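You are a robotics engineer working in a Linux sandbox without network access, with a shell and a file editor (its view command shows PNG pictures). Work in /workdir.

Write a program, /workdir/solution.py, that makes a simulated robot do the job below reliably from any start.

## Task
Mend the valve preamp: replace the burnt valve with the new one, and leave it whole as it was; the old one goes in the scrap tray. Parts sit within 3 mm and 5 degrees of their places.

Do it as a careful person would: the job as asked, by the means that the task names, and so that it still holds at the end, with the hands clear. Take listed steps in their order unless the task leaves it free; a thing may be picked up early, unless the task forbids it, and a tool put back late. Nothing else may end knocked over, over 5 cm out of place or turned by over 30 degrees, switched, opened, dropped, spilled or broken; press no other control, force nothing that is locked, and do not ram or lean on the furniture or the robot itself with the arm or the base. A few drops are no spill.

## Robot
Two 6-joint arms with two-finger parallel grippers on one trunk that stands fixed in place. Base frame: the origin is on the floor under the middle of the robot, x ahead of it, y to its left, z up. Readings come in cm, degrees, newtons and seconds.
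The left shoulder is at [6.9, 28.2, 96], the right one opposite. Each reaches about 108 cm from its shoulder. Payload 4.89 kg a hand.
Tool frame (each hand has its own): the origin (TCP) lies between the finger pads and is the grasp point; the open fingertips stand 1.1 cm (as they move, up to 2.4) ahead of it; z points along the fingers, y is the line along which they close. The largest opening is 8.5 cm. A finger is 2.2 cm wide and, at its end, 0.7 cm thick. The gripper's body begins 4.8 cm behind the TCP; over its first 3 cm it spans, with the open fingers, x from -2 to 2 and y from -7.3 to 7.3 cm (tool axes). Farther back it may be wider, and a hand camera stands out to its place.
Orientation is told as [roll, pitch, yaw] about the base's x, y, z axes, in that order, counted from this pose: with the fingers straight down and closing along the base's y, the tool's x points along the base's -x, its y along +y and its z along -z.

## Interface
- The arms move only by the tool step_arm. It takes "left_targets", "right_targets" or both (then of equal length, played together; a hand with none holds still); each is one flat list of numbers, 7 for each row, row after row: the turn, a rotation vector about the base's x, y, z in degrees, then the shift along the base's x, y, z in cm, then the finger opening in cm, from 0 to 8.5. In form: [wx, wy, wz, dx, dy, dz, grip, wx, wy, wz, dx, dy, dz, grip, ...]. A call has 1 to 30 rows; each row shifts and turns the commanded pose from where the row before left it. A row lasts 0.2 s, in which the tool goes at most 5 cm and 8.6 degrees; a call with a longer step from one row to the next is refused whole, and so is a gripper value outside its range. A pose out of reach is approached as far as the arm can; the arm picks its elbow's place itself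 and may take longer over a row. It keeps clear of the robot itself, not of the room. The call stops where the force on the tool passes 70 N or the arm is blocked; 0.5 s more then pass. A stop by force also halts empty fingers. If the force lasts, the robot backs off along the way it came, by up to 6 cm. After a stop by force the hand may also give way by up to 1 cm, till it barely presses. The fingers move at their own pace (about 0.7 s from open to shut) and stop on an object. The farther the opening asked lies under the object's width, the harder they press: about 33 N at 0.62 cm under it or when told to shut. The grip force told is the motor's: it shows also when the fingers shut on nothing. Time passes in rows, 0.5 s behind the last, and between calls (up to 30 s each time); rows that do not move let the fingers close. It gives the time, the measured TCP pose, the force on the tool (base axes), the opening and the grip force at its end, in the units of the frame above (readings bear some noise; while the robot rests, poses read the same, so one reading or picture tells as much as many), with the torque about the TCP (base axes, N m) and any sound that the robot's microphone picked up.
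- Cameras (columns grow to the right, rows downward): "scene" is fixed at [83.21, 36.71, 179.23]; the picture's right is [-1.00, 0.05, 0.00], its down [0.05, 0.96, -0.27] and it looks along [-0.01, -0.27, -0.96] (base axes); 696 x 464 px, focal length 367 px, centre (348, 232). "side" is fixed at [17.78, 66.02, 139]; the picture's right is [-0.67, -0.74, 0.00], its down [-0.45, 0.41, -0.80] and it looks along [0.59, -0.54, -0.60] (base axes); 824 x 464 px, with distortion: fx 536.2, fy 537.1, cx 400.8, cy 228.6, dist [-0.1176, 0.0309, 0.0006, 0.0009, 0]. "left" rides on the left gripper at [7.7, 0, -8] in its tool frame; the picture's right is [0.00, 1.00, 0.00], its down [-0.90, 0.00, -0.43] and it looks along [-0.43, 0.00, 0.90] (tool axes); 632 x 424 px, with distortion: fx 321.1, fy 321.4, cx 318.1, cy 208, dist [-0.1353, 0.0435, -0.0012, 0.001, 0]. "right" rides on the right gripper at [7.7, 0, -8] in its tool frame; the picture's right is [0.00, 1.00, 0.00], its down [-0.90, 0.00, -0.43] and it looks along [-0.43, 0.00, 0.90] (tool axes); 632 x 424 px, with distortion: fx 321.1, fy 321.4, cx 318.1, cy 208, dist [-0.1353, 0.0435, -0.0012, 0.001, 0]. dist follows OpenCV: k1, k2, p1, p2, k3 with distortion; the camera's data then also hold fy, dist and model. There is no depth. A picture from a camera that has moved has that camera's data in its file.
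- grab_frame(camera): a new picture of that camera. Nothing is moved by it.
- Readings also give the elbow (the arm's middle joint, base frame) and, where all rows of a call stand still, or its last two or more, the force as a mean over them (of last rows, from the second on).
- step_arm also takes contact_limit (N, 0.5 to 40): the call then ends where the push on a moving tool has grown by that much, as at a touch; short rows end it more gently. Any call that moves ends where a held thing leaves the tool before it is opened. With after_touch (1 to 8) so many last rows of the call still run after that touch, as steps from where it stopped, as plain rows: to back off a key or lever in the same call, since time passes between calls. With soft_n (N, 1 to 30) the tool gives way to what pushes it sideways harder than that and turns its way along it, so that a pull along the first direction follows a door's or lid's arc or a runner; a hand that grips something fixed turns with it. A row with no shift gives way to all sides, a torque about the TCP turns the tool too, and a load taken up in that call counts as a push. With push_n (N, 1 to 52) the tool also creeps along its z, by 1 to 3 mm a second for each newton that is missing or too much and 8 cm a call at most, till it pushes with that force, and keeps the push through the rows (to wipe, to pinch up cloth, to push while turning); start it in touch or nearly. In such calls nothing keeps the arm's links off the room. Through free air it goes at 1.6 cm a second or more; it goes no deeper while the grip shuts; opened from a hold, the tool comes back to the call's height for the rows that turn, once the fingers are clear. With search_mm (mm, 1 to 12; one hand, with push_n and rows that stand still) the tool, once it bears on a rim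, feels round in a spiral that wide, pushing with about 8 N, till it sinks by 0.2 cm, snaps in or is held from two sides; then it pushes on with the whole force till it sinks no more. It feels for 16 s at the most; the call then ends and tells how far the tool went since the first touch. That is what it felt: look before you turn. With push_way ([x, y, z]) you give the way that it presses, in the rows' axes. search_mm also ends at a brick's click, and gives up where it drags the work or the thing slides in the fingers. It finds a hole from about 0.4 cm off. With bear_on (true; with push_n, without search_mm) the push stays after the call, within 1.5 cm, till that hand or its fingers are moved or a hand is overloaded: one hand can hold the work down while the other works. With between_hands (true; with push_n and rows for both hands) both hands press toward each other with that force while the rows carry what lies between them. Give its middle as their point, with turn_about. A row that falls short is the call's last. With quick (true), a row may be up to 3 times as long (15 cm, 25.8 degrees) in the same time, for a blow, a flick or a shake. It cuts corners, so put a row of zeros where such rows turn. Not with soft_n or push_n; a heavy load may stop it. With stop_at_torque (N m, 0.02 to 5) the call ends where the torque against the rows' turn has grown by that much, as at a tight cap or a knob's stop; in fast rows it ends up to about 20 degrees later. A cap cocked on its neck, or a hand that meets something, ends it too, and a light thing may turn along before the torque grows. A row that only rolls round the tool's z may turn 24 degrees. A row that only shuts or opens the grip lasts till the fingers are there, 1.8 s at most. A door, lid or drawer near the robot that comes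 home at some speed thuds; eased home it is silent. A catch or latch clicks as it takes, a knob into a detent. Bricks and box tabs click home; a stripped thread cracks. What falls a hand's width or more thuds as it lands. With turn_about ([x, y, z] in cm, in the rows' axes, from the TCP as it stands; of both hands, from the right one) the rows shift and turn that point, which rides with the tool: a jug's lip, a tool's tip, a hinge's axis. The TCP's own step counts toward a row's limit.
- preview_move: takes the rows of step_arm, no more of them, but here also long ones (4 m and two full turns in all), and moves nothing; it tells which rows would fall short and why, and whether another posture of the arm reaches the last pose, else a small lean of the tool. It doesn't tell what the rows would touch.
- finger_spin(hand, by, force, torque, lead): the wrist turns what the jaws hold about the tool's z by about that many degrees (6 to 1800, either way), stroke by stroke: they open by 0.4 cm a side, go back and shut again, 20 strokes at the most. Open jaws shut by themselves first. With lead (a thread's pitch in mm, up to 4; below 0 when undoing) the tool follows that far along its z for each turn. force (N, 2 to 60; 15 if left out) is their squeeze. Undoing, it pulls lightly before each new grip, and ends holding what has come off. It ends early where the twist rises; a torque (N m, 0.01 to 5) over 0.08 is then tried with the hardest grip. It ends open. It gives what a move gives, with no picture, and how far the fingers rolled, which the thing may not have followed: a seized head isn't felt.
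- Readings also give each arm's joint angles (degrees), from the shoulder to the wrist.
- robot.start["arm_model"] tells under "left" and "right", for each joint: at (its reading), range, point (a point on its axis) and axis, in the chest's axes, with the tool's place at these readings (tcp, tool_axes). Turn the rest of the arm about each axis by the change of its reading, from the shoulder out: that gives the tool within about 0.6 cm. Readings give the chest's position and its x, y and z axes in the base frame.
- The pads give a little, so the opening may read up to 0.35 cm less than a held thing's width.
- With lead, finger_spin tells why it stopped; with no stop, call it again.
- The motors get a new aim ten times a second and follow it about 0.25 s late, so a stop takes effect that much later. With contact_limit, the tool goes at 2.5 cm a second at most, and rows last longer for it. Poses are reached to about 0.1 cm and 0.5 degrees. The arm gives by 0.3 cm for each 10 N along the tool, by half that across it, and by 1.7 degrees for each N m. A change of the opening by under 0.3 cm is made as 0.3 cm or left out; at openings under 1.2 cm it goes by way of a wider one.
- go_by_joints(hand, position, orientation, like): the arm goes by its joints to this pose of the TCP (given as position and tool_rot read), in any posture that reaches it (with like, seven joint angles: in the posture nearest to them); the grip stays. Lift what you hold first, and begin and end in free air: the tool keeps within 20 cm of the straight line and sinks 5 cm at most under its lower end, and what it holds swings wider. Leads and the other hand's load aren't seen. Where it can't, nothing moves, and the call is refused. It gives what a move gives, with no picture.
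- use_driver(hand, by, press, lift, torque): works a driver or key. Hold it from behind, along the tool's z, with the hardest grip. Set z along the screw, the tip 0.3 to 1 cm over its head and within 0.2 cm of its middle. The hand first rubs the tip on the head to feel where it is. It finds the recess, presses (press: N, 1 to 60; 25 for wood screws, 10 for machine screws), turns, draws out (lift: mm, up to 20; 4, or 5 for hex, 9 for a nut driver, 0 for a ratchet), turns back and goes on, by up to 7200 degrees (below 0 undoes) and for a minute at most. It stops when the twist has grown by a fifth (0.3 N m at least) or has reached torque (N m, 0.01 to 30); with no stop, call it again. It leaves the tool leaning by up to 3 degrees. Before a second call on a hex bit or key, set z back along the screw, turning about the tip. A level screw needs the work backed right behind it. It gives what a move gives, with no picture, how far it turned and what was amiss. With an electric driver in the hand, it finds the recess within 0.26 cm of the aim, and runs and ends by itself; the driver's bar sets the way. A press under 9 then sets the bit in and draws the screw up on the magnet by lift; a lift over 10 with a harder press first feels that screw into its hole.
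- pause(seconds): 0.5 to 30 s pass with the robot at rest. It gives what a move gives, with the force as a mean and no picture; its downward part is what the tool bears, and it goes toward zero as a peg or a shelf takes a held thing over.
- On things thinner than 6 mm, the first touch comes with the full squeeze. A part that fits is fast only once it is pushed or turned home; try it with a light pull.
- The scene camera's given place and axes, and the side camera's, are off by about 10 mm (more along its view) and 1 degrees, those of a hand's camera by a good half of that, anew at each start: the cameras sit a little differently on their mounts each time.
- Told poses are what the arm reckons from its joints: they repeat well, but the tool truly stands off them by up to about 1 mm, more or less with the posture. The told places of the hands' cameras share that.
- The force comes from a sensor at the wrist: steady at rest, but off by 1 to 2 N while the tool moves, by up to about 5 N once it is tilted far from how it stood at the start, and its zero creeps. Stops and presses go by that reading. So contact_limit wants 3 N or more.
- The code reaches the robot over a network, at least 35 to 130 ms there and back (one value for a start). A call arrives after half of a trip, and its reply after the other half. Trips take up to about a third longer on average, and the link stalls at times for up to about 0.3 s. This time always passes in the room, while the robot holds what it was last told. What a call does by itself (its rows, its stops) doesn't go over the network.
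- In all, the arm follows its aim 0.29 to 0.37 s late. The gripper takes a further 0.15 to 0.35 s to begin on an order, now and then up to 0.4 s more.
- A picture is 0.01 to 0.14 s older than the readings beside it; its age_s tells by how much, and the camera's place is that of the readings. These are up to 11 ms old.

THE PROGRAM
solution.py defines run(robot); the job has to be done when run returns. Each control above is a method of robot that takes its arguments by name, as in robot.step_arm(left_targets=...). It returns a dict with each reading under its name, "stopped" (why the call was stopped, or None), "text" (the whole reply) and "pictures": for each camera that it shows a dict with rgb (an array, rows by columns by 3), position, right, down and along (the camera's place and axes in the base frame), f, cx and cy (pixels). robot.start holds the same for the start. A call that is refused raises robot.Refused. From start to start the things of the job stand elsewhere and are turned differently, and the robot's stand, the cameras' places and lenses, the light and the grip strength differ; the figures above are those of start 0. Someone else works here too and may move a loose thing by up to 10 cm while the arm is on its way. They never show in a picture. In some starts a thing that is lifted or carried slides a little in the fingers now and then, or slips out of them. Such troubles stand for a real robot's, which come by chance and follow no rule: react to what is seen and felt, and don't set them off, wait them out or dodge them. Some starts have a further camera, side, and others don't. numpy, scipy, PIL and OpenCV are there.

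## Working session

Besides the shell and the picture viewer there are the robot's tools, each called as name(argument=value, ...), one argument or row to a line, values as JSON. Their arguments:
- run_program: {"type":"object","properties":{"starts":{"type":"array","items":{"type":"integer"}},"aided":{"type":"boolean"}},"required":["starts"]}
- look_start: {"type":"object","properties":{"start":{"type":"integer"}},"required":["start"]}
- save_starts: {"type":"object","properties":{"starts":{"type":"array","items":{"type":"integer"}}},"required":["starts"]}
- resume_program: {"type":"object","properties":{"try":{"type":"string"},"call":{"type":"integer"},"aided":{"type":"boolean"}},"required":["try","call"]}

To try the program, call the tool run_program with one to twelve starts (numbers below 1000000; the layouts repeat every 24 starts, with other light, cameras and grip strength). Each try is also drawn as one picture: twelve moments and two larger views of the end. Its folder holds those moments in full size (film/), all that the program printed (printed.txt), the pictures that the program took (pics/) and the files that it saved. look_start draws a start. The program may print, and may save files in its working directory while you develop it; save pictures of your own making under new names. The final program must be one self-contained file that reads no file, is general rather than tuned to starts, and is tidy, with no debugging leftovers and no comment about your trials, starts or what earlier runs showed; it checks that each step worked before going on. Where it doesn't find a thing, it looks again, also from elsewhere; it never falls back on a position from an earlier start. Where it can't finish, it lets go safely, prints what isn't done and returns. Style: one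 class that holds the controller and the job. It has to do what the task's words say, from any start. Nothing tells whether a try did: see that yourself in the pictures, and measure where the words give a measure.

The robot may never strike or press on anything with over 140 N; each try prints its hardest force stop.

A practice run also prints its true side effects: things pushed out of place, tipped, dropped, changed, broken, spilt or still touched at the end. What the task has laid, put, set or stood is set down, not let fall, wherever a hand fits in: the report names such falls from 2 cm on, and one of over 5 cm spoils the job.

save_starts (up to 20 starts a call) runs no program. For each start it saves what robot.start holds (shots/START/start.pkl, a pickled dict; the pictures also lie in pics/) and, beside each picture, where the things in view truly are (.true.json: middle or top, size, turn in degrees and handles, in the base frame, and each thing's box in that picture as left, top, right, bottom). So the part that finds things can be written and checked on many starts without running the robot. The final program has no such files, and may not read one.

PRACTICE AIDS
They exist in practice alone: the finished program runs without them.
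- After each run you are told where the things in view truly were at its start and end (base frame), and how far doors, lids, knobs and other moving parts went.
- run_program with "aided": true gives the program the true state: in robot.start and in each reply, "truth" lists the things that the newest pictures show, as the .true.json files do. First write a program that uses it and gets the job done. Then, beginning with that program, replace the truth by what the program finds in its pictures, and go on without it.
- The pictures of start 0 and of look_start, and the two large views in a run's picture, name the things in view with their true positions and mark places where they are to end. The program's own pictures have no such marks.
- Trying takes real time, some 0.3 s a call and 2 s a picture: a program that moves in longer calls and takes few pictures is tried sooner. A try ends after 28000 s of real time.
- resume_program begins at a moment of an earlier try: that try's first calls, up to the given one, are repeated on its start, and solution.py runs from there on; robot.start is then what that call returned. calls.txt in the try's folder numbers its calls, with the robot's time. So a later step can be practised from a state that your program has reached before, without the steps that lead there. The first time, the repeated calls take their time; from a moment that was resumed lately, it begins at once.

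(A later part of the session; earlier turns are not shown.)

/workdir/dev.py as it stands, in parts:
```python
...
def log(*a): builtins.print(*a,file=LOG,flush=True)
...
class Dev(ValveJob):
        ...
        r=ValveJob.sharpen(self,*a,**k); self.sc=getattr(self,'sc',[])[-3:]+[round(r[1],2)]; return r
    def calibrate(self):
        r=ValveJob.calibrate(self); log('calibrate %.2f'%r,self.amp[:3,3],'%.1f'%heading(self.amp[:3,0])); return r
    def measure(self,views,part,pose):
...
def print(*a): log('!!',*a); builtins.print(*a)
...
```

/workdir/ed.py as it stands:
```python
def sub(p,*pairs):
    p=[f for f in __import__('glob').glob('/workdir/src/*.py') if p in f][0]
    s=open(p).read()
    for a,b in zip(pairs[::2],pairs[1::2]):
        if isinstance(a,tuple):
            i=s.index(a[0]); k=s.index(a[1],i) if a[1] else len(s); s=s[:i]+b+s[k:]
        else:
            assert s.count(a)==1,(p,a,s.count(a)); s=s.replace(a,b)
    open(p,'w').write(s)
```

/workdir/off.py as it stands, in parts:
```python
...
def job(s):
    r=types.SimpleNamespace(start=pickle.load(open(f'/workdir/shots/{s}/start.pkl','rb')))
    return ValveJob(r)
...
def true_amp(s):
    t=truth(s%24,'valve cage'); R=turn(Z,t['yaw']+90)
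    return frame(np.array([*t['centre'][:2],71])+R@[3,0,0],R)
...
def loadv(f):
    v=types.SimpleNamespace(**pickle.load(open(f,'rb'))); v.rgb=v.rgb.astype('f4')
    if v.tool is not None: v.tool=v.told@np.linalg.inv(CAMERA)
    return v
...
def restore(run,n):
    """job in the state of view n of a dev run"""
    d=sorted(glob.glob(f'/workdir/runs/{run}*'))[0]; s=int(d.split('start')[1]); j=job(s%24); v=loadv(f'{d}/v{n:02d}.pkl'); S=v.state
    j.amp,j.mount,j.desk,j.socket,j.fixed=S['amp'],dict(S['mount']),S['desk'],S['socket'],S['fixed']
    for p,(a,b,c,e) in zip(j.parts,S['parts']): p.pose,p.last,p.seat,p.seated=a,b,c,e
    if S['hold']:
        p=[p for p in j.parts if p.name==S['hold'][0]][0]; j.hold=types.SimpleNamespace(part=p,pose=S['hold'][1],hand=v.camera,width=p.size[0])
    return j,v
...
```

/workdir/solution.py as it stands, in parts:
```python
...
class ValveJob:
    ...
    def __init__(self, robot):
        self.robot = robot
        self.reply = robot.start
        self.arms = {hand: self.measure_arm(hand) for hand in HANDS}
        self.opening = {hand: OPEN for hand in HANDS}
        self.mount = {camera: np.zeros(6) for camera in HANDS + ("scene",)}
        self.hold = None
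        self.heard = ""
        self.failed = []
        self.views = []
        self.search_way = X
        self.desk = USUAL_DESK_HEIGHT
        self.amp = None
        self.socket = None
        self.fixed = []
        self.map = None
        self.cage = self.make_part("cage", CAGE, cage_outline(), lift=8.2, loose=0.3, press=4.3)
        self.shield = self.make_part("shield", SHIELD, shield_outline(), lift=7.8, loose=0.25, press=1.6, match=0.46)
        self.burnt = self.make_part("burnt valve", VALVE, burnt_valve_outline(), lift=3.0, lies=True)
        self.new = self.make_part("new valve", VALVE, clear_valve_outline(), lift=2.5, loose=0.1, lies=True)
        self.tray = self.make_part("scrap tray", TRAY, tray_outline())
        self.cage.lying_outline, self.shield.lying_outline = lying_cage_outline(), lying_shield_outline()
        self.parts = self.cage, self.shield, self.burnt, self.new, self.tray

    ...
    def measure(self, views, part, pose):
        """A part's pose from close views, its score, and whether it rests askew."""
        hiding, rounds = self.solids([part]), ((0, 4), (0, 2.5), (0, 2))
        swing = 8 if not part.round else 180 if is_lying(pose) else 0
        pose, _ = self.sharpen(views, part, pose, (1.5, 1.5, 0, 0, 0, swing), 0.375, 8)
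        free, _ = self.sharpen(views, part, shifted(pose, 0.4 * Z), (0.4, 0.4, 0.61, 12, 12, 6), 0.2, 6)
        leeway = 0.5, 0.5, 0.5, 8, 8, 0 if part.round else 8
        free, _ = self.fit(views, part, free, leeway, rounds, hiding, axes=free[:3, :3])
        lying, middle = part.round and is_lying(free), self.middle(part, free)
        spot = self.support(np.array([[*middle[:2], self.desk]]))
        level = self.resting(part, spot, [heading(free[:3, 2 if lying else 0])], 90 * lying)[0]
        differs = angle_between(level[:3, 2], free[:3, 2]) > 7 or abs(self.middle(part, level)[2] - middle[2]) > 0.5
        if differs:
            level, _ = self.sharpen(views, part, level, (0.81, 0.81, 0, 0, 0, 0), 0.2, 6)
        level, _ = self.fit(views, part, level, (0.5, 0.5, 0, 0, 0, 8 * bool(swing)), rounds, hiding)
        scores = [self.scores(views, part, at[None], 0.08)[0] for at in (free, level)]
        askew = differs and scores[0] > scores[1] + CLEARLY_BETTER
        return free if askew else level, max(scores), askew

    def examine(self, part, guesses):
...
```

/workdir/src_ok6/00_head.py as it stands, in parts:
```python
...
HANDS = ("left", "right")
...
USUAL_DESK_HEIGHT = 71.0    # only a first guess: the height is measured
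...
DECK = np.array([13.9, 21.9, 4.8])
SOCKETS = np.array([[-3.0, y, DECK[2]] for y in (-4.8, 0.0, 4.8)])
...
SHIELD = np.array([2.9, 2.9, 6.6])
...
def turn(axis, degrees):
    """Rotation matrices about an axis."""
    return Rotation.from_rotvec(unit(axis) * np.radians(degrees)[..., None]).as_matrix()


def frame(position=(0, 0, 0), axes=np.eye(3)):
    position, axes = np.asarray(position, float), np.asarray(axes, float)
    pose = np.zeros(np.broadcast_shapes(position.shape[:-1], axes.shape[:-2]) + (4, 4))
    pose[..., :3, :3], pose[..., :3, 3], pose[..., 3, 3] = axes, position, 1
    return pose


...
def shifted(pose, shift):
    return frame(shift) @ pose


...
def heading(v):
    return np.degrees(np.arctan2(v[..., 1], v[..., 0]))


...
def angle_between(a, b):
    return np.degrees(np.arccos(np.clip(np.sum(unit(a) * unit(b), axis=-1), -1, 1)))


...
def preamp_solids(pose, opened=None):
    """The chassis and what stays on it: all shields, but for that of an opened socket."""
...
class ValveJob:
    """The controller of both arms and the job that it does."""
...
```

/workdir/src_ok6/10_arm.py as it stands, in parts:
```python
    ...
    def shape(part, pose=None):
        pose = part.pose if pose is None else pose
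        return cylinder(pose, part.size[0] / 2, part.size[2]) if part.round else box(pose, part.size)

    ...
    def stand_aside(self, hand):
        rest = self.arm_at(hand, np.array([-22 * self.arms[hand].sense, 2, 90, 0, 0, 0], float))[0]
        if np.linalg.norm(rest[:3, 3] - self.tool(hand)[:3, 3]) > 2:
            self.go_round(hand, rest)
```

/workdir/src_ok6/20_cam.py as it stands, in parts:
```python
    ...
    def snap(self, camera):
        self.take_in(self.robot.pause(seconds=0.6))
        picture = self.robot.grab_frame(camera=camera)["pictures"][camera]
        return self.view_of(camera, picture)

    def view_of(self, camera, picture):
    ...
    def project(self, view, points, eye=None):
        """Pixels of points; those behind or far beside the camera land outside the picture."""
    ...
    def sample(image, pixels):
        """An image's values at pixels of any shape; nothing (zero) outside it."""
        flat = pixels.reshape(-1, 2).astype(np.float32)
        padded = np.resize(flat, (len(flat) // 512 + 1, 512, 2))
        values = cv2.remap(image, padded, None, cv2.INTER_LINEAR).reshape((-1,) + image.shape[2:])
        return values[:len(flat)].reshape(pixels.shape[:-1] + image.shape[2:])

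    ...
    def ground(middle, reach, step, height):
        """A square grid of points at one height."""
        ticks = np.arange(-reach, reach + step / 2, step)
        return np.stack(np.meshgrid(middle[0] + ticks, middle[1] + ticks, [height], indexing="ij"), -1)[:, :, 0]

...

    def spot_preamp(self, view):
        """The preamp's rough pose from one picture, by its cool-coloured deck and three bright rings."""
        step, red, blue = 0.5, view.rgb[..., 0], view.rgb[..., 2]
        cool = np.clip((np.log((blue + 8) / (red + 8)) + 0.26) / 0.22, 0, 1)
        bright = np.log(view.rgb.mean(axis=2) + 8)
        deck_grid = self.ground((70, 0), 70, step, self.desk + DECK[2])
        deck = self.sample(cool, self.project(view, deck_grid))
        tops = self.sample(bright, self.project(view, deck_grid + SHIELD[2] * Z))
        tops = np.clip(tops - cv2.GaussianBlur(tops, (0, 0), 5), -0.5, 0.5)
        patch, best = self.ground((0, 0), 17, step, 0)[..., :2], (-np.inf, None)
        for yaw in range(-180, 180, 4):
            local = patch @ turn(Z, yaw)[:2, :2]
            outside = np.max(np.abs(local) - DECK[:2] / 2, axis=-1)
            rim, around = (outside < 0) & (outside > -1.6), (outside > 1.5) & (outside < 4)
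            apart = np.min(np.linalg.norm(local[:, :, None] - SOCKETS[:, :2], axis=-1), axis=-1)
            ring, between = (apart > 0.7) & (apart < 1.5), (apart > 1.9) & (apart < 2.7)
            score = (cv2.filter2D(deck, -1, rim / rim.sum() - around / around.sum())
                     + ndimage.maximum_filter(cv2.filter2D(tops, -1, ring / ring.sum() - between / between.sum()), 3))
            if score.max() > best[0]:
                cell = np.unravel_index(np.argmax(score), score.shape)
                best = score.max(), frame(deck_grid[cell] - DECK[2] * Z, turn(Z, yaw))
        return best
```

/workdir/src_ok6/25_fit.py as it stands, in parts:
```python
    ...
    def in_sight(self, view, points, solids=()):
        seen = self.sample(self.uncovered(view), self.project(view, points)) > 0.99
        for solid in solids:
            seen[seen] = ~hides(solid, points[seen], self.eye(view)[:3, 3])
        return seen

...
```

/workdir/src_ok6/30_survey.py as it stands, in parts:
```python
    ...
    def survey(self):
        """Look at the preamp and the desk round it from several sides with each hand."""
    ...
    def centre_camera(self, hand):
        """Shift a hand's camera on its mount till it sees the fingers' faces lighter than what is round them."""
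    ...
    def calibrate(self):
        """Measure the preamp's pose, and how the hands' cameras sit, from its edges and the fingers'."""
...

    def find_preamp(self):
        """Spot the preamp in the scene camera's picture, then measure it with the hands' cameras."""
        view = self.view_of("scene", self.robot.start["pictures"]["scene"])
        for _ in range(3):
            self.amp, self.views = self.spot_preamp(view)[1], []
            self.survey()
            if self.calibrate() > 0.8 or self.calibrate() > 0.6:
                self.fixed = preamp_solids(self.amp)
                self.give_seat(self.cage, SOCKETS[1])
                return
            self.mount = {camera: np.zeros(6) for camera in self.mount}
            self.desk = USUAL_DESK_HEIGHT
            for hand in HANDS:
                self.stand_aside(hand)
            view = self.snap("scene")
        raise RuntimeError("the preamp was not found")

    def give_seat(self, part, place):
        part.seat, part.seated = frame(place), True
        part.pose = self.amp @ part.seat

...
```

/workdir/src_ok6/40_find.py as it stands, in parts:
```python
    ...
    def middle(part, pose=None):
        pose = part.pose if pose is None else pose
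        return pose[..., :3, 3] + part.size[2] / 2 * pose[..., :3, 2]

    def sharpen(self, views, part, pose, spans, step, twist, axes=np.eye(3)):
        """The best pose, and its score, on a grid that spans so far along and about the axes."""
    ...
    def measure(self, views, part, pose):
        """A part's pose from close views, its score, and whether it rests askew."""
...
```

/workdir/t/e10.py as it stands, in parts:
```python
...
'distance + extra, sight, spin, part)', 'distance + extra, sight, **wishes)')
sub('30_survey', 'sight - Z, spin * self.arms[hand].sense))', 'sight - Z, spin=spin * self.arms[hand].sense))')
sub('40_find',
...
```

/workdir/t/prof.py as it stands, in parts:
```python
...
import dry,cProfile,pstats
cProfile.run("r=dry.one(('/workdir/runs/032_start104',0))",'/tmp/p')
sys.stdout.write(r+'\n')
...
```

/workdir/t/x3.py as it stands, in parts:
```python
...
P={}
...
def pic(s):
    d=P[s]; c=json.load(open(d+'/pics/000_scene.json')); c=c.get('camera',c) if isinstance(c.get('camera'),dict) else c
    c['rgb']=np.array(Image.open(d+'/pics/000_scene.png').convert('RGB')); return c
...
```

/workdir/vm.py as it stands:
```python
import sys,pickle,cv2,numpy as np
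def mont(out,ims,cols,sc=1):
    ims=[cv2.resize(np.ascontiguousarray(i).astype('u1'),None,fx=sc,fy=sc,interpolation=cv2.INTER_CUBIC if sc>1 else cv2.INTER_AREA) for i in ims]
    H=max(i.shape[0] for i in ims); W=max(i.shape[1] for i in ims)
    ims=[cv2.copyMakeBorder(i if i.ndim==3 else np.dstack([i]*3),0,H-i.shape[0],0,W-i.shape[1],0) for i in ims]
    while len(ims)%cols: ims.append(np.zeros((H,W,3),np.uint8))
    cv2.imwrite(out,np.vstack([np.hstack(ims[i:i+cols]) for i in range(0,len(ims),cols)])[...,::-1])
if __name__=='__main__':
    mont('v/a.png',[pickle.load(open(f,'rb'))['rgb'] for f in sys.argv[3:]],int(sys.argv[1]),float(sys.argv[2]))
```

```bash
cd /workdir && cat > t/e20.py <<'EOF'
import sys; sys.path.insert(0,'.')
from ed import sub
sub('20_cam',
("    def spot_preamp(self, view):", None),
'''    def spot_preamp(self, views, tried=()):
        """The preamp's rough pose, by its cool-coloured deck and three bright rings, away from places tried before."""
        step = 0.5
        cells = self.ground((70, 0), 70, step, self.desk + DECK[2])
        deck, tops, sightings = np.zeros((3,) + cells.shape[:2])
        for view in views:
            cool = np.clip((np.log((view.rgb[..., 2] + 8) / (view.rgb[..., 0] + 8)) + 0.26) / 0.22, 0, 1)
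            bright = self.sample(np.log(view.rgb.mean(axis=2) + 8), self.project(view, cells + SHIELD[2] * Z))
            seen = self.in_sight(view, cells) & self.in_sight(view, cells + SHIELD[2] * Z)
            deck += seen * self.sample(cool, self.project(view, cells))
            tops += seen * np.clip(bright - cv2.GaussianBlur(bright, (0, 0), 5), -0.5, 0.5)
            sightings += seen
        deck, tops = np.stack([deck, tops]) / np.maximum(sightings, len(views) / 2)
        shunned = sum(np.linalg.norm(cells - place, axis=-1) < 15 for place in tried)
        patch, best = self.ground((0, 0), 17, step, 0)[..., :2], (-np.inf, None)
        for yaw in range(-180, 180, 4):
            local = patch @ turn(Z, yaw)[:2, :2]
            outside = np.max(np.abs(local) - DECK[:2] / 2, axis=-1)
            rim, around = (outside < 0) & (outside > -1.6), (outside > 1.5) & (outside < 4)
            apart = np.min(np.linalg.norm(local[:, :, None] - SOCKETS[:, :2], axis=-1), axis=-1)
            ring, between = (apart > 0.7) & (apart < 1.5), (apart > 1.9) & (apart < 2.7)
            score = (cv2.filter2D(deck, -1, rim / rim.sum() - around / around.sum()) - shunned
                     + ndimage.maximum_filter(cv2.filter2D(tops, -1, ring / ring.sum() - between / between.sum()), 3))
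            if score.max() > best[0]:
                cell = np.unravel_index(np.argmax(score), score.shape)
                best = score.max(), frame(cells[cell] - DECK[2] * Z, turn(Z, yaw))
        return best[1]
''')
sub('30_survey',
("    def find_preamp(self):", "    def give_seat("),
'''    def find_preamp(self):
        """Spot the preamp in the scene camera's picture, then spot and measure it with the hands' cameras."""
        view, tried = self.view_of("scene", self.robot.start["pictures"]["scene"]), []
        for _ in range(3):
            self.amp, self.views = self.spot_preamp([view], tried), []
            tried.append(self.amp[:3, 3])
            self.survey()
            self.amp = self.spot_preamp(self.views)
            if self.calibrate() > 0.8 or self.calibrate() > 0.65:
                self.fixed = preamp_solids(self.amp)
                self.give_seat(self.cage, SOCKETS[1])
                return
            self.mount = {camera: np.zeros(6) for camera in self.mount}
            self.desk = USUAL_DESK_HEIGHT
            for hand in HANDS:
                self.stand_aside(hand)
            view = self.snap("scene")
        raise RuntimeError("the preamp was not found")

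''')
EOF
python3 t/e20.py && cat > t/x4.py <<'EOF'
from off import *
import os,multiprocessing as mp
sys.path.insert(0,'t')
def one(d):
    s=int(d.split('start')[1]); j=job(s%24); V=[loadv(f'{d}/v{k:02d}.pkl') for k in range(14)]; T=true_amp(s)
    rec=[]; old=np.unravel_index
    f2=cv2.filter2D; mf=ndimage.maximum_filter; vol=[]
    def F(a,b,c): r=f2(a,b,c); vol.append(r); return r
    cv2.filter2D=F
    t=time.time(); P=j.spot_preamp(V); t=time.time()-t; cv2.filter2D=f2
    S=np.array([vol[i]+mf(vol[i+1],3) for i in range(0,180,2)]); G=j.ground((70,0),70,.5,0); yaws=np.arange(-180,180,4)
    near=(np.linalg.norm(G[...,:2]-T[:2,3],axis=-1)<2.5)[None]&(np.abs((yaws-heading(T[:3,0])+180)%360-180)<12)[:,None,None]
    sh=0
    if len(sys.argv)>1: j.views=V; j.amp=P; sh=j.calibrate()
    return s,S[near].max(),S[~near].max(),np.linalg.norm((P-T)[:2,3]),angle_between(P[:3,0],T[:3,0]),t,sh,np.linalg.norm((j.amp-T)[:3,3]) if sh else 0
if __name__=='__main__':
    ds={int(d.split('start')[1]):d for d in sorted(glob.glob('runs/0[23][0-9]_start*')) if os.path.exists(d+'/v24.pkl') and 'calibrate' in open(d+'/log.txt').read()}
    R=np.array(mp.Pool(2).map(one,ds.values())); print(len(R)); print(R[np.argsort(R[:,1]-R[:,2])[:5]]); print(R[R[:,0]==133]); print(R.min(0),np.median(R,0),R.max(0),sep='\n')
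EOF
time ./py t/x4.py c
```

```text
72
[[ 61.     0.66   0.64   0.71   0.     1.5    0.91   0.07]
 [104.     0.75   0.72   0.5    0.     1.27   0.82   0.17]
 [121.     0.86   0.81   0.     0.     1.58   0.87   0.07]
 [ 97.     0.89   0.83   0.5    0.     0.97   0.86   0.1 ]
 [ 60.     0.76   0.69   0.     0.     1.17   0.87   0.13]]
[[133.     1.03   0.73   0.     0.     1.24   0.87   0.05]]
[0.   0.66 0.53 0.   0.   0.9  0.77 0.04]
[84.5   0.95  0.77  0.    0.    1.22  0.88  0.11]
[133.     1.14   0.85   0.71   1.     1.69   0.92   0.24]
real	5m4.697s
user	9m8.094s
sys	0m18.905s
```

```bash
cd /workdir && cat > t/x5.py <<'EOF'
from off import *
ims=[]
for r in ('022_start61','032_start104','035_start121','035_start133'):
    d=glob.glob('runs/0[23]?'+r[3:])[-1]; s=int(d.split('start')[1]); j=job(s%24); V=[loadv(f'{d}/v{k:02d}.pkl') for k in range(14)]; T=true_amp(s)
    f2=cv2.filter2D; vol=[]; inp=[]
    def F(a,b,c): r=f2(a,b,c); vol.append(r); inp.append(a); return r
    cv2.filter2D=F; j.spot_preamp(V); cv2.filter2D=f2
    S=np.array([vol[i]+ndimage.maximum_filter(vol[i+1],3) for i in range(0,180,2)]); G=j.ground((70,0),70,.5,0); yaws=np.arange(-180,180,4)
    near=(np.linalg.norm(G[...,:2]-T[:2,3],axis=-1)<2.5)[None]&(np.abs((yaws-heading(T[:3,0])+180)%360-180)<12)[:,None,None]
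    k=np.unravel_index(np.argmax(np.where(near,-9,S)),S.shape); print(s,yaws[k[0]],G[k[1:]][:2]-T[:2,3])
    c=((T[:2,3]-G[0,0,:2])/.5).astype(int); w=np.s_[c[0]-40:c[0]+40,c[1]-50:c[1]+50]
    ims+=[np.repeat(np.clip(255*a,0,255)[w][::-1,::-1,None],3,2).astype('u1') for a in (inp[0],inp[1]+.5)]
mont('v/a.png',ims,4,3)
EOF
./py t/x5.py
```

```text
61 -180 [0. 0.]
104 -180 [0.  0.5]
121 -180 [0. 0.]
133 -12 [0. 0.]
```

View /workdir/v/a.png

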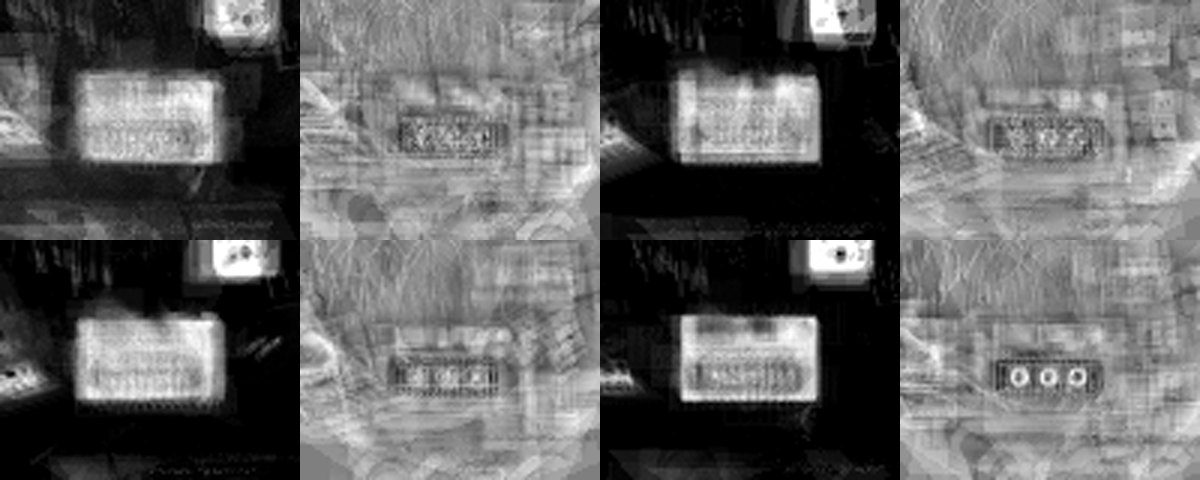

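```bash
cd /workdir && cat > t/e21.py <<'EOF'
import sys; sys.path.insert(0,'.')
from ed import sub
sub('20_cam',
("        step = 0.5\n", None),
'''        step = 0.5
        cells = self.ground((70, 0), 70, step, self.desk + DECK[2])
        patch = self.ground((0, 0), 17, step, 0)[..., :2]
        apart = np.linalg.norm(patch, axis=-1)
        ring, between = (apart > 0.7) & (apart < 1.5), (apart > 1.9) & (apart < 2.7)
        deck, rings, sightings = np.zeros((3,) + cells.shape[:2])
        for view in views:
            cool = np.clip((np.log((view.rgb[..., 2] + 8) / (view.rgb[..., 0] + 8)) + 0.26) / 0.22, 0, 1)
            bright = self.sample(np.log(view.rgb.mean(axis=2) + 8), self.project(view, cells + SHIELD[2] * Z))
            bright = np.clip(bright - cv2.GaussianBlur(bright, (0, 0), 5), -0.5, 0.5)
            bright = cv2.filter2D(bright, -1, ring / ring.sum() - between / between.sum())
            seen = self.in_sight(view, cells) & self.in_sight(view, cells + SHIELD[2] * Z)
            deck += seen * self.sample(cool, self.project(view, cells))
            rings += seen * ndimage.maximum_filter(bright, 3)
            sightings += seen
        deck, rings = np.stack([deck, rings]) / np.maximum(sightings, len(views) / 2)
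        shunned, best = sum(np.linalg.norm(cells - place, axis=-1) < 15 for place in tried), (-np.inf, None)
        for yaw in range(-180, 180, 4):
            local = patch @ turn(Z, yaw)[:2, :2]
            outside = np.max(np.abs(local) - DECK[:2] / 2, axis=-1)
            rim, around = (outside < 0) & (outside > -1.6), (outside > 1.5) & (outside < 4)
            sockets = np.min(np.linalg.norm(local[:, :, None] - SOCKETS[:, :2], axis=-1), axis=-1) < step
            score = (cv2.filter2D(deck, -1, rim / rim.sum() - around / around.sum())
                     + cv2.filter2D(rings, -1, sockets / sockets.sum()) - shunned)
            if score.max() > best[0]:
                cell = np.unravel_index(np.argmax(score), score.shape)
                best = score.max(), frame(cells[cell] - DECK[2] * Z, turn(Z, yaw))
        return best[1]
''')
sub('30_survey',
("            self.amp = self.spot_preamp(self.views)", "            self.mount = {"),
'''            spotted = self.spot_preamp(self.views)
            for way in (0, 180):
                self.amp = spotted @ frame(axes=turn(Z, way))
                if self.calibrate() > 0.8 or self.calibrate() > 0.68:
                    self.fixed = preamp_solids(self.amp)
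                    self.give_seat(self.cage, SOCKETS[1])
                    return
''')
EOF
python3 t/e21.py && cat > t/x4.py <<'EOF'
from off import *
import os,multiprocessing as mp
sys.path.insert(0,'t'); import x3
def one(d):
    s=d if type(d) is int else int(d.split('start')[1]); j=job(s%24); T=true_amp(s)
    V=[j.view_of('scene',x3.pic(s))] if type(d) is int else [loadv(f'{d}/v{k:02d}.pkl') for k in range(14)]
    f2=cv2.filter2D; vol=[]
    def F(a,b,c): r=f2(a,b,c); vol.append(r); return r
    cv2.filter2D=F
    t=time.time(); P=j.spot_preamp(V); t=time.time()-t; cv2.filter2D=f2; vol=vol[len(V):]
    S=np.array([vol[i]+vol[i+1] for i in range(0,180,2)]); G=j.ground((70,0),70,.5,0); yaws=np.arange(-180,180,4); D=np.linalg.norm(G[...,:2]-T[:2,3],axis=-1)[None]
    near=(D<(12 if type(d) is int else 2.5))&(np.abs((yaws-heading(T[:3,0])+180)%360-180)<(999 if type(d) is int else 30))[:,None,None]
    return s,S[near].max(),S[~near].max(),np.linalg.norm((P-T)[:2,3]),angle_between(P[:3,0],T[:3,0]),t
if __name__=='__main__':
    ds={int(d.split('start')[1]):d for d in sorted(glob.glob('runs/0[23][0-9]_start*')) if os.path.exists(d+'/v24.pkl') and 'calibrate' in open(d+'/log.txt').read()}
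    for L in (ds.values(),sorted(x3.P)):
        R=np.array(mp.Pool(2).map(one,L)); print(len(R)); print(R[np.argsort(R[:,1]-R[:,2])[:4]]); print(np.median(R,0),R.max(0),sep='\n'); print(R[R[:,4]>13])
EOF
time ./py t/x4.py
```

```text
72
[[ 61.     0.82   0.77   0.     0.     0.83]
 [104.     0.89   0.83   0.5    0.     0.9 ]
 [121.     1.03   0.95   0.     0.     0.91]
 [ 93.     0.88   0.78   0.4    1.     0.99]]
[84.5   1.1   0.91  0.    0.    0.9 ]
[133.     1.25   1.01   0.71   1.     1.24]
[]
146
[[ 82.     0.93   0.75   2.83   0.     0.61]
 [  9.     1.13   0.88   4.12   0.     0.59]
 [203.     1.03   0.77   0.5    0.     0.53]
 [133.     1.12   0.84   2.5    0.     0.53]]
[80.5   1.26  0.72  1.58  0.    0.58]
[218.     1.5    0.94   4.12   4.     0.79]
[]
real	1m27.396s
user	2m29.315s
sys	0m11.957s
```

```bash
cd /workdir && cat > t/e22.py <<'EOF'
import sys; sys.path.insert(0,'.')
from ed import sub
sub('30_survey',
("            spotted = self.spot_preamp(self.views)", "            self.mount = {"),
'''            spotted = self.spot_preamp(self.views)
            fits = [(self.calibrate(spotted @ frame(axes=turn(Z, way))), self.amp) for way in (0, 180)]
            if self.calibrate(max(fits, key=lambda entry: entry[0])[1]) > 0.68:
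                self.fixed = preamp_solids(self.amp)
                self.give_seat(self.cage, SOCKETS[1])
                return
''',
("    def calibrate(self):", "        sharp = "),
'''    def calibrate(self, guess):
        """Measure the preamp's pose, and how the hands' cameras sit; the share of its edges and the fingers' found."""
''',
"        for hand in HANDS:\n            self.centre_camera(hand)\n", "        self.amp = guess\n        for hand in HANDS:\n            self.centre_camera(hand)\n")
s=open('dev.py').read().replace("def calibrate(self):\n        r=ValveJob.calibrate(self)","def calibrate(self,g):\n        r=ValveJob.calibrate(self,g)"); open('dev.py','w').write(s)
EOF
python3 t/e22.py && cat > t/x6.py <<'EOF'
from off import *
import os,multiprocessing as mp
def one(d):
    s=int(d.split('start')[1]); j=job(s%24); T=true_amp(s); j.views=[loadv(f'{d}/v{k:02d}.pkl') for k in range(14)]
    P=j.spot_preamp(j.views); a=j.calibrate(P); A=j.amp; b=j.calibrate(P@frame(axes=turn(Z,180))); c=j.calibrate(A)
    return s,a,b,c,np.linalg.norm((A-T)[:3,3]),np.linalg.norm((j.amp-T)[:3,3]),np.linalg.norm((j.amp-A)[:3,3])
if __name__=='__main__':
    ds={int(d.split('start')[1]):d for d in sorted(glob.glob('runs/0[23][0-9]_start*')) if os.path.exists(d+'/v24.pkl') and 'calibrate' in open(d+'/log.txt').read()}
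    R=np.array(mp.Pool(2).map(one,[d for s,d in ds.items() if s%2 or s==104])); print(len(R)); print(R.min(0),np.median(R,0),R.max(0),sep='\n')
EOF
time ./py t/x6.py
```

```text
34
[3.   0.79 0.28 0.79 0.04 0.04 0.  ]
[88.    0.88  0.58  0.88  0.11  0.11  0.  ]
[133.     0.92   0.64   0.91   0.24   0.24   0.  ]
real	6m17.251s
user	11m17.666s
sys	0m17.849s
```

```bash
cd /workdir && sed -i 's/\[1\]) > 0.68:/[1]) > 0.7:/' src/30_survey.py && grep -n '> 0.7:' src/30_survey.py; cat sm2.py | head -30; python3 sm2.py 035 | cut -c1-220
```

```text
66:            if self.calibrate(max(fits, key=lambda entry: entry[0])[1]) > 0.7:
# compact verdicts from logs: python3 sm2.py NNN
import sys,glob,re
for a in sys.argv[1:]:
  for d in sorted(glob.glob(f'runs/{a}*'),key=lambda d:(d[:9],int(d.split('start')[1]))):
    try: L=open(d+'/log.txt').read().splitlines()
    except: print(d,'no log'); continue
    s=int(d.split('start')[1]); print(f'{d[5:]} L{s%24}',L[-1][4:30],'searches',sum('[0, 0, -1]' in l for l in L),'slid',sum('SLID' in l for l in L),[l[3:60] for l in L if l.startswith('!!') and 'mended' not in l or 'Error' in l])
035_start120 L0 t 487.7 calls 229 MB 345 searches 1 slid 0 []
035_start121 L1 t 526.4 calls 249 MB 351 searches 1 slid 1 []
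035_start122 L2 t 520.1 calls 248 MB 349 searches 1 slid 1 []
035_start123 L3 t 531.2 calls 254 MB 364 searches 1 slid 1 []
035_start124 L4 t 568.1 calls 260 MB 356 searches 1 slid 1 ['cage: it slipped out of the fingers']
035_start125 L5 t 587.4 calls 277 MB 353 searches 1 slid 0 ['cage: the cage is not where it was']
035_start126 L6 t 561.8 calls 274 MB 356 searches 1 slid 1 ['cage: it slipped out of the fingers']
035_start127 L7 t 469.0 calls 231 MB 362 searches 2 slid 0 []
035_start129 L9 t 507.7 calls 247 MB 354 searches 2 slid 0 []
035_start130 L10 t 524.1 calls 252 MB 353 searches 1 slid 0 []
035_start132 L12 t 522.2 calls 234 MB 357 searches 1 slid 0 []
035_start133 L13 t 333.6 calls 142 MB 225 searches 0 slid 0 ['Stopped, because the preamp was not found. Not done: look']
```

```bash
cd /workdir && cat > t/stats.py <<'EOF'
import glob,re,sys,numpy as np,collections
np.set_printoptions(precision=2,suppress=True)
D=collections.defaultdict(list)
for a in sys.argv[1:]:
  for d in glob.glob(f'runs/{a}*'):
    try: L=open(d+'/log.txt').read().splitlines()
    except: continue
    for l in L:
        m=re.match(r'\s+(measure|confirm|hold) (.*?) v(\d+) (\S*).*err \[(.*?)\] tilt (\d+)/(\d+)',l)
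        if m:
            e=np.array(m[5].split(),float); D[m[1],m[2]].append((np.abs(e).max(),float(m[4] or 1),d[5:].replace('_start','/')+':'+m[3],'None' in l))
for k,v in sorted(D.items()):
    ok=[x for x in v if x[0]<.7 and not x[3]]; bad=[x for x in v if x[0]>=.7 and not x[3]]; rej=[x for x in v if x[3]]
    print(k,len(v),'err med/max %.2f %.2f'%(np.median([x[0] for x in ok]),max(x[0] for x in ok)),'low',[(x[1],x[2]) for x in sorted(ok,key=lambda x:x[1])[:2]] if k[0]!='hold' else '','BAD',[(round(float(x[0]),1),x[1],x[2]) for x in sorted(bad,key=lambda x:-x[1])[:4]],'rej',[(round(float(x[0]),1),x[1]) for x in rej])
EOF
python3 t/stats.py 025 026 032 034 035 | cut -c1-330
```

```text
('confirm', 'burnt valve') 33 err med/max 0.09 0.23 low [(0.4, '026/99:25'), (0.46, '025/84:24')] BAD [] rej []
('confirm', 'cage') 90 err med/max 0.11 0.32 low [(0.4, '025/63:19'), (0.4, '025/63:35')] BAD [] rej [(9.1, 0.03), (0.0, 0.25), (0.1, 0.23), (0.1, 0.24), (7.8, 0.1)]
('confirm', 'new valve') 84 err med/max 0.17 0.49 low [(0.42, '025/93:43'), (0.43, '026/101:27')] BAD [(0.7, 0.5, '025/95:32'), (0.8, 0.38, '025/95:25')] rej [(0.8, 0.23)]
('confirm', 'scrap tray') 33 err med/max 0.07 0.15 low [(0.53, '026/100:23'), (0.53, '035/127:23')] BAD [] rej []
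('confirm', 'shield') 66 err med/max 0.11 0.21 low [(0.54, '035/127:22'), (0.58, '025/91:22')] BAD [] rej []
('hold', 'burnt valve') 33 err med/max 0.12 0.24 low  BAD [] rej []
('hold', 'cage') 78 err med/max 0.14 0.55 low  BAD [] rej []
('hold', 'new valve') 56 err med/max 0.20 0.67 low  BAD [] rej []
('hold', 'shield') 66 err med/max 0.16 0.35 low  BAD [] rej []
('measure', 'cage') 92 err med/max 0.12 0.69 low [(0.22, '035/125:36'), (0.28, '032/104:51')] BAD [(1.2, 0.55, '026/100:54'), (1.2, 0.55, '026/100:60'), (1.2, 0.54, '026/100:42'), (1.9, 0.39, '032/104:21')] rej []
('measure', 'new valve') 60 err med/max 0.13 0.58 low [(0.32, '025/93:16'), (0.34, '035/132:16')] BAD [(0.7, 0.44, '025/95:30'), (0.8, 0.43, '025/95:30'), (0.7, 0.41, '025/95:30'), (9.9, 0.24, '026/97:16')] rej []
('measure', 'scrap tray') 35 err med/max 0.08 0.17 low [(0.81, '025/88:14'), (0.82, '025/90:14')] BAD [] rej []
```

```bash
cd /workdir && grep -h -E 'new valve' runs/035_start132/log.txt runs/025_start93/log.txt | grep -E 'measure|confirm' | cut -c1-130; grep -h 'measure new valve' runs/02[2-6]*/log.txt runs/03[2-5]*/log.txt | awk '{print $5}' | sort -n | tr '\n' ' '; cat > t/x7.py <<'EOF'
from off import *
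ims=[]
for r,ns in (('035_start132',(16,17)),('025_start93',(16,17)),('025_start95',(30,31))):
    for n in ns:
        j,v=restore(r,n); p=j.new; T=[t for t in v.truth if t['name']=='new valve' and 'centre' in t][0]; c=j.project(v,np.array(T['centre'])).astype(int)
        ims.append(v.rgb.astype('u1')[max(c[1]-80,0):c[1]+80,max(c[0]-80,0):c[0]+80].copy())
mont('v/a.png',ims,6,1.7)
EOF
./py t/x7.py
```

```text
   measure new valve v16 0.34 False [79.17  8.58 72.  ] err [-0.13  0.08  0.  ] tilt 90/90
   confirm new valve v25 0.53 [0.1  0.07 0.  ] err [-0.03  0.15  0.  ] tilt 90/90
   measure new valve v16 0.32 False [71.98 -8.24 72.03] err [0.08 0.36 0.03] tilt 90/90
   measure new valve v18 0.17 False [94.99 -6.97 72.03] err [23.09  1.63  0.03] tilt 90/90
   measure new valve v20 0.23 True [67.22 -8.55 71.93] err [-4.68  0.05 -0.07] tilt 80/90
   measure new valve v25 0.21 True [ 69.62 -11.34  71.69] err [-2.28 -2.74 -0.31] tilt 75/90
   measure new valve v27 0.22 False [ 64.22 -11.2   72.03] err [-7.68 -2.6   0.03] tilt 90/90
   measure new valve v29 0.08 True [81.6  37.55 72.85] err [ 9.7  46.15  0.85] tilt 74/90
   measure new valve v34 0.35 True [71.97 -8.47 71.74] err [ 0.07  0.13 -0.26] tilt 78/90
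   confirm new valve v43 0.42 [ 0.05 -0.06  0.  ] err [ 0.12  0.07 -0.26] tilt 78/90
   confirm new valve v45 0.55 [-0.09 -0.07  0.  ] err [-0.09  0.02 -0.07] tilt 90/90
   confirm new valve v46 0.58 [0.32 0.19 0.  ] err [ 0.23  0.21 -0.07] tilt 90/90
0.08 0.10 0.12 0.13 0.14 0.15 0.16 0.17 0.17 0.17 0.18 0.18 0.18 0.18 0.19 0.19 0.20 0.20 0.21 0.22 0.22 0.23 0.24 0.24 0.24 0.26 0.27 0.28 0.30 0.31 0.32 0.34 0.35 0.35 0.36 0.37 0.37 0.39 0.39 0.39 0.39 0.39 0.39 0.40 0.40 0.40 0.41 0.41 0.41 0.41 0.42 0.42 0.42 0.42 0.42 0.42 0.43 0.43 0.43 0.43 0.43 0.43 0.43 0.44 0.44 0.44 0.44 0.44 0.44 0.44 0.44 0.45 0.45 0.45 0.46 0.46 0.46 0.46 0.46 0.46 0.46 0.46 0.46 0.47 0.47 0.47 0.47 0.47 0.48 0.48 0.48 0.48 0.49 0.49 0.49 0.49 0.49 0.50 0.51 0.51 0.51 0.52 
```

View /workdir/v/a.png

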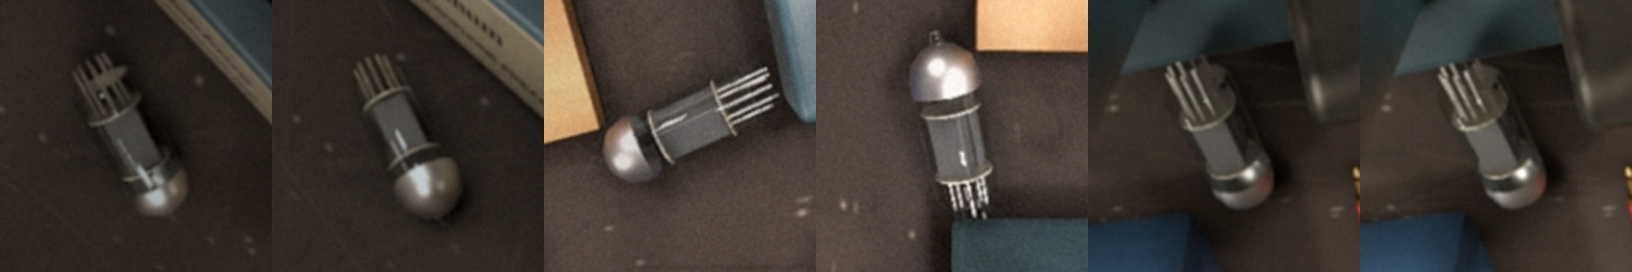

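```bash
cd /workdir && cat > t/x8.py <<'EOF'
from off import *
import os,re,multiprocessing as mp
def one(a):
    d,name,n=a; run=os.path.basename(d)
    try:
        j,v=restore(run,n); V=[v,loadv(f'{d}/v{n+1:02d}.pkl')]; p=[p for p in j.parts if p.name==name][0]; g=p.pose; p.pose=None
        nm={'cage':'valve cage','shield':'valve shield'}.get(name,name)
        pose,sc,ask=j.measure(V,p,g); m=j.middle(p,pose)
        T=[t['centre'] for w in V for t in w.truth or [] if t['name']==nm and 'centre' in t]; e=min([np.linalg.norm(m-t) for t in T]+[99])
        pv=[j.sharpen([w],p,pose,(.31,.31,0,0,0,0),.1,2)[1] for w in V]
        out=[(name,run+':%d'%n,e,sc,np.mean(pv))]
        if name=='new valve' and e<.7:
            rng=np.random.default_rng(n); j.new.pose=None
            for k in range(2):
                q=shifted(g,rng.uniform(5,9)*turn(Z,rng.uniform(0,360))@X); pose,sc,ask=j.measure(V,p,q)
                out.append((name,run+':%d*'%n,np.linalg.norm(j.middle(p,pose)-m),sc,np.mean([j.sharpen([w],p,pose,(.31,.31,0,0,0,0),.1,2)[1] for w in V])))
        return out
    except Exception as x: return []
if __name__=='__main__':
    A=[]
    for d in sorted(glob.glob('runs/02[1-6]_start*')+glob.glob('runs/03[0-9]_start*')):
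        if os.path.exists(d+'/log.txt'): A+=sorted({(d,m[1],int(m[2])) for m in re.finditer(r'measure (new valve|cage|shield|burnt valve) v(\d+)',open(d+'/log.txt').read())})
    R=sum(mp.Pool(2).map(one,A),[]); pickle.dump(R,open('v/x8.pkl','wb'))
    for name in ('new valve','cage','shield','burnt valve'):
        for col in (3,4):
            g=sorted([(round(float(r[col]),2),r[1][:3]+r[1][9:]) for r in R if r[0]==name and r[2]<.9]); b=sorted([(round(float(r[col]),2),r[1][:3]+r[1][9:],round(float(r[2]),1)) for r in R if r[0]==name and r[2]>=.9])[::-1]
            print(name,col,len(g),g[:4],'|',len(b),b[:4])
EOF
time ./py t/x8.py
```

```text
new valve 3 77 [(0.24, '02697:16'), (0.28, '02263:34'), (0.29, '02263:43'), (0.31, '02263:16')] | 173 [(0.29, '02594:16*', 7.1), (0.24, '02695:16*', 7.8), (0.24, '026101:16*', 8.8), (0.24, '02595:16*', 10.2)]
new valve 4 77 [(0.3, '02697:16'), (0.36, '02263:43'), (0.37, '02263:34'), (0.4, '02263:16')] | 173 [(0.29, '02695:16*', 7.8), (0.29, '02595:16*', 10.2), (0.29, '02386:16*', 3.8), (0.27, '02595:30*', 6.9)]
cage 3 31 [(0.42, '0303:12'), (0.46, '0303:3'), (0.48, '0303:18'), (0.57, '032104:21')] | 63 [(0.31, '0213:99', 1.4), (0.3, '0213:207', 1.4), (0.3, '0213:155', 1.7), (0.3, '0213:128', 1.7)]
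cage 4 31 [(0.47, '0303:12'), (0.51, '0303:3'), (0.52, '0303:18'), (0.61, '032104:21')] | 63 [(0.31, '0213:99', 1.4), (0.29, '0213:54', 1.4), (0.29, '0213:216', 1.4), (0.29, '0213:207', 1.4)]
shield 3 0 [] | 0 []
shield 4 0 [] | 0 []
burnt valve 3 0 [] | 0 []
burnt valve 4 0 [] | 0 []
real	1m34.014s
user	2m23.837s
sys	0m19.483s
```

```bash
cd /workdir && cat > t/e23.py <<'EOF'
import sys; sys.path.insert(0,'.')
from ed import sub
sub('40_find',
"        return free if askew else level, max(scores), askew\n",
'''        pose = free if askew else level
        singly = [self.sharpen([view], part, pose, (0.31, 0.31, 0, 0, 0, 0), 0.1, 2)[1] for view in views]
        return pose, max(*scores, np.mean(singly)), askew
''')
sub('00_head',"match=0.46","match=0.48")
EOF
python3 t/e23.py && awk 'length>120{print FILENAME": "FNR}' src/*.py; cat src/*.py dev.py > solution.py
```

```text
(no output)
```

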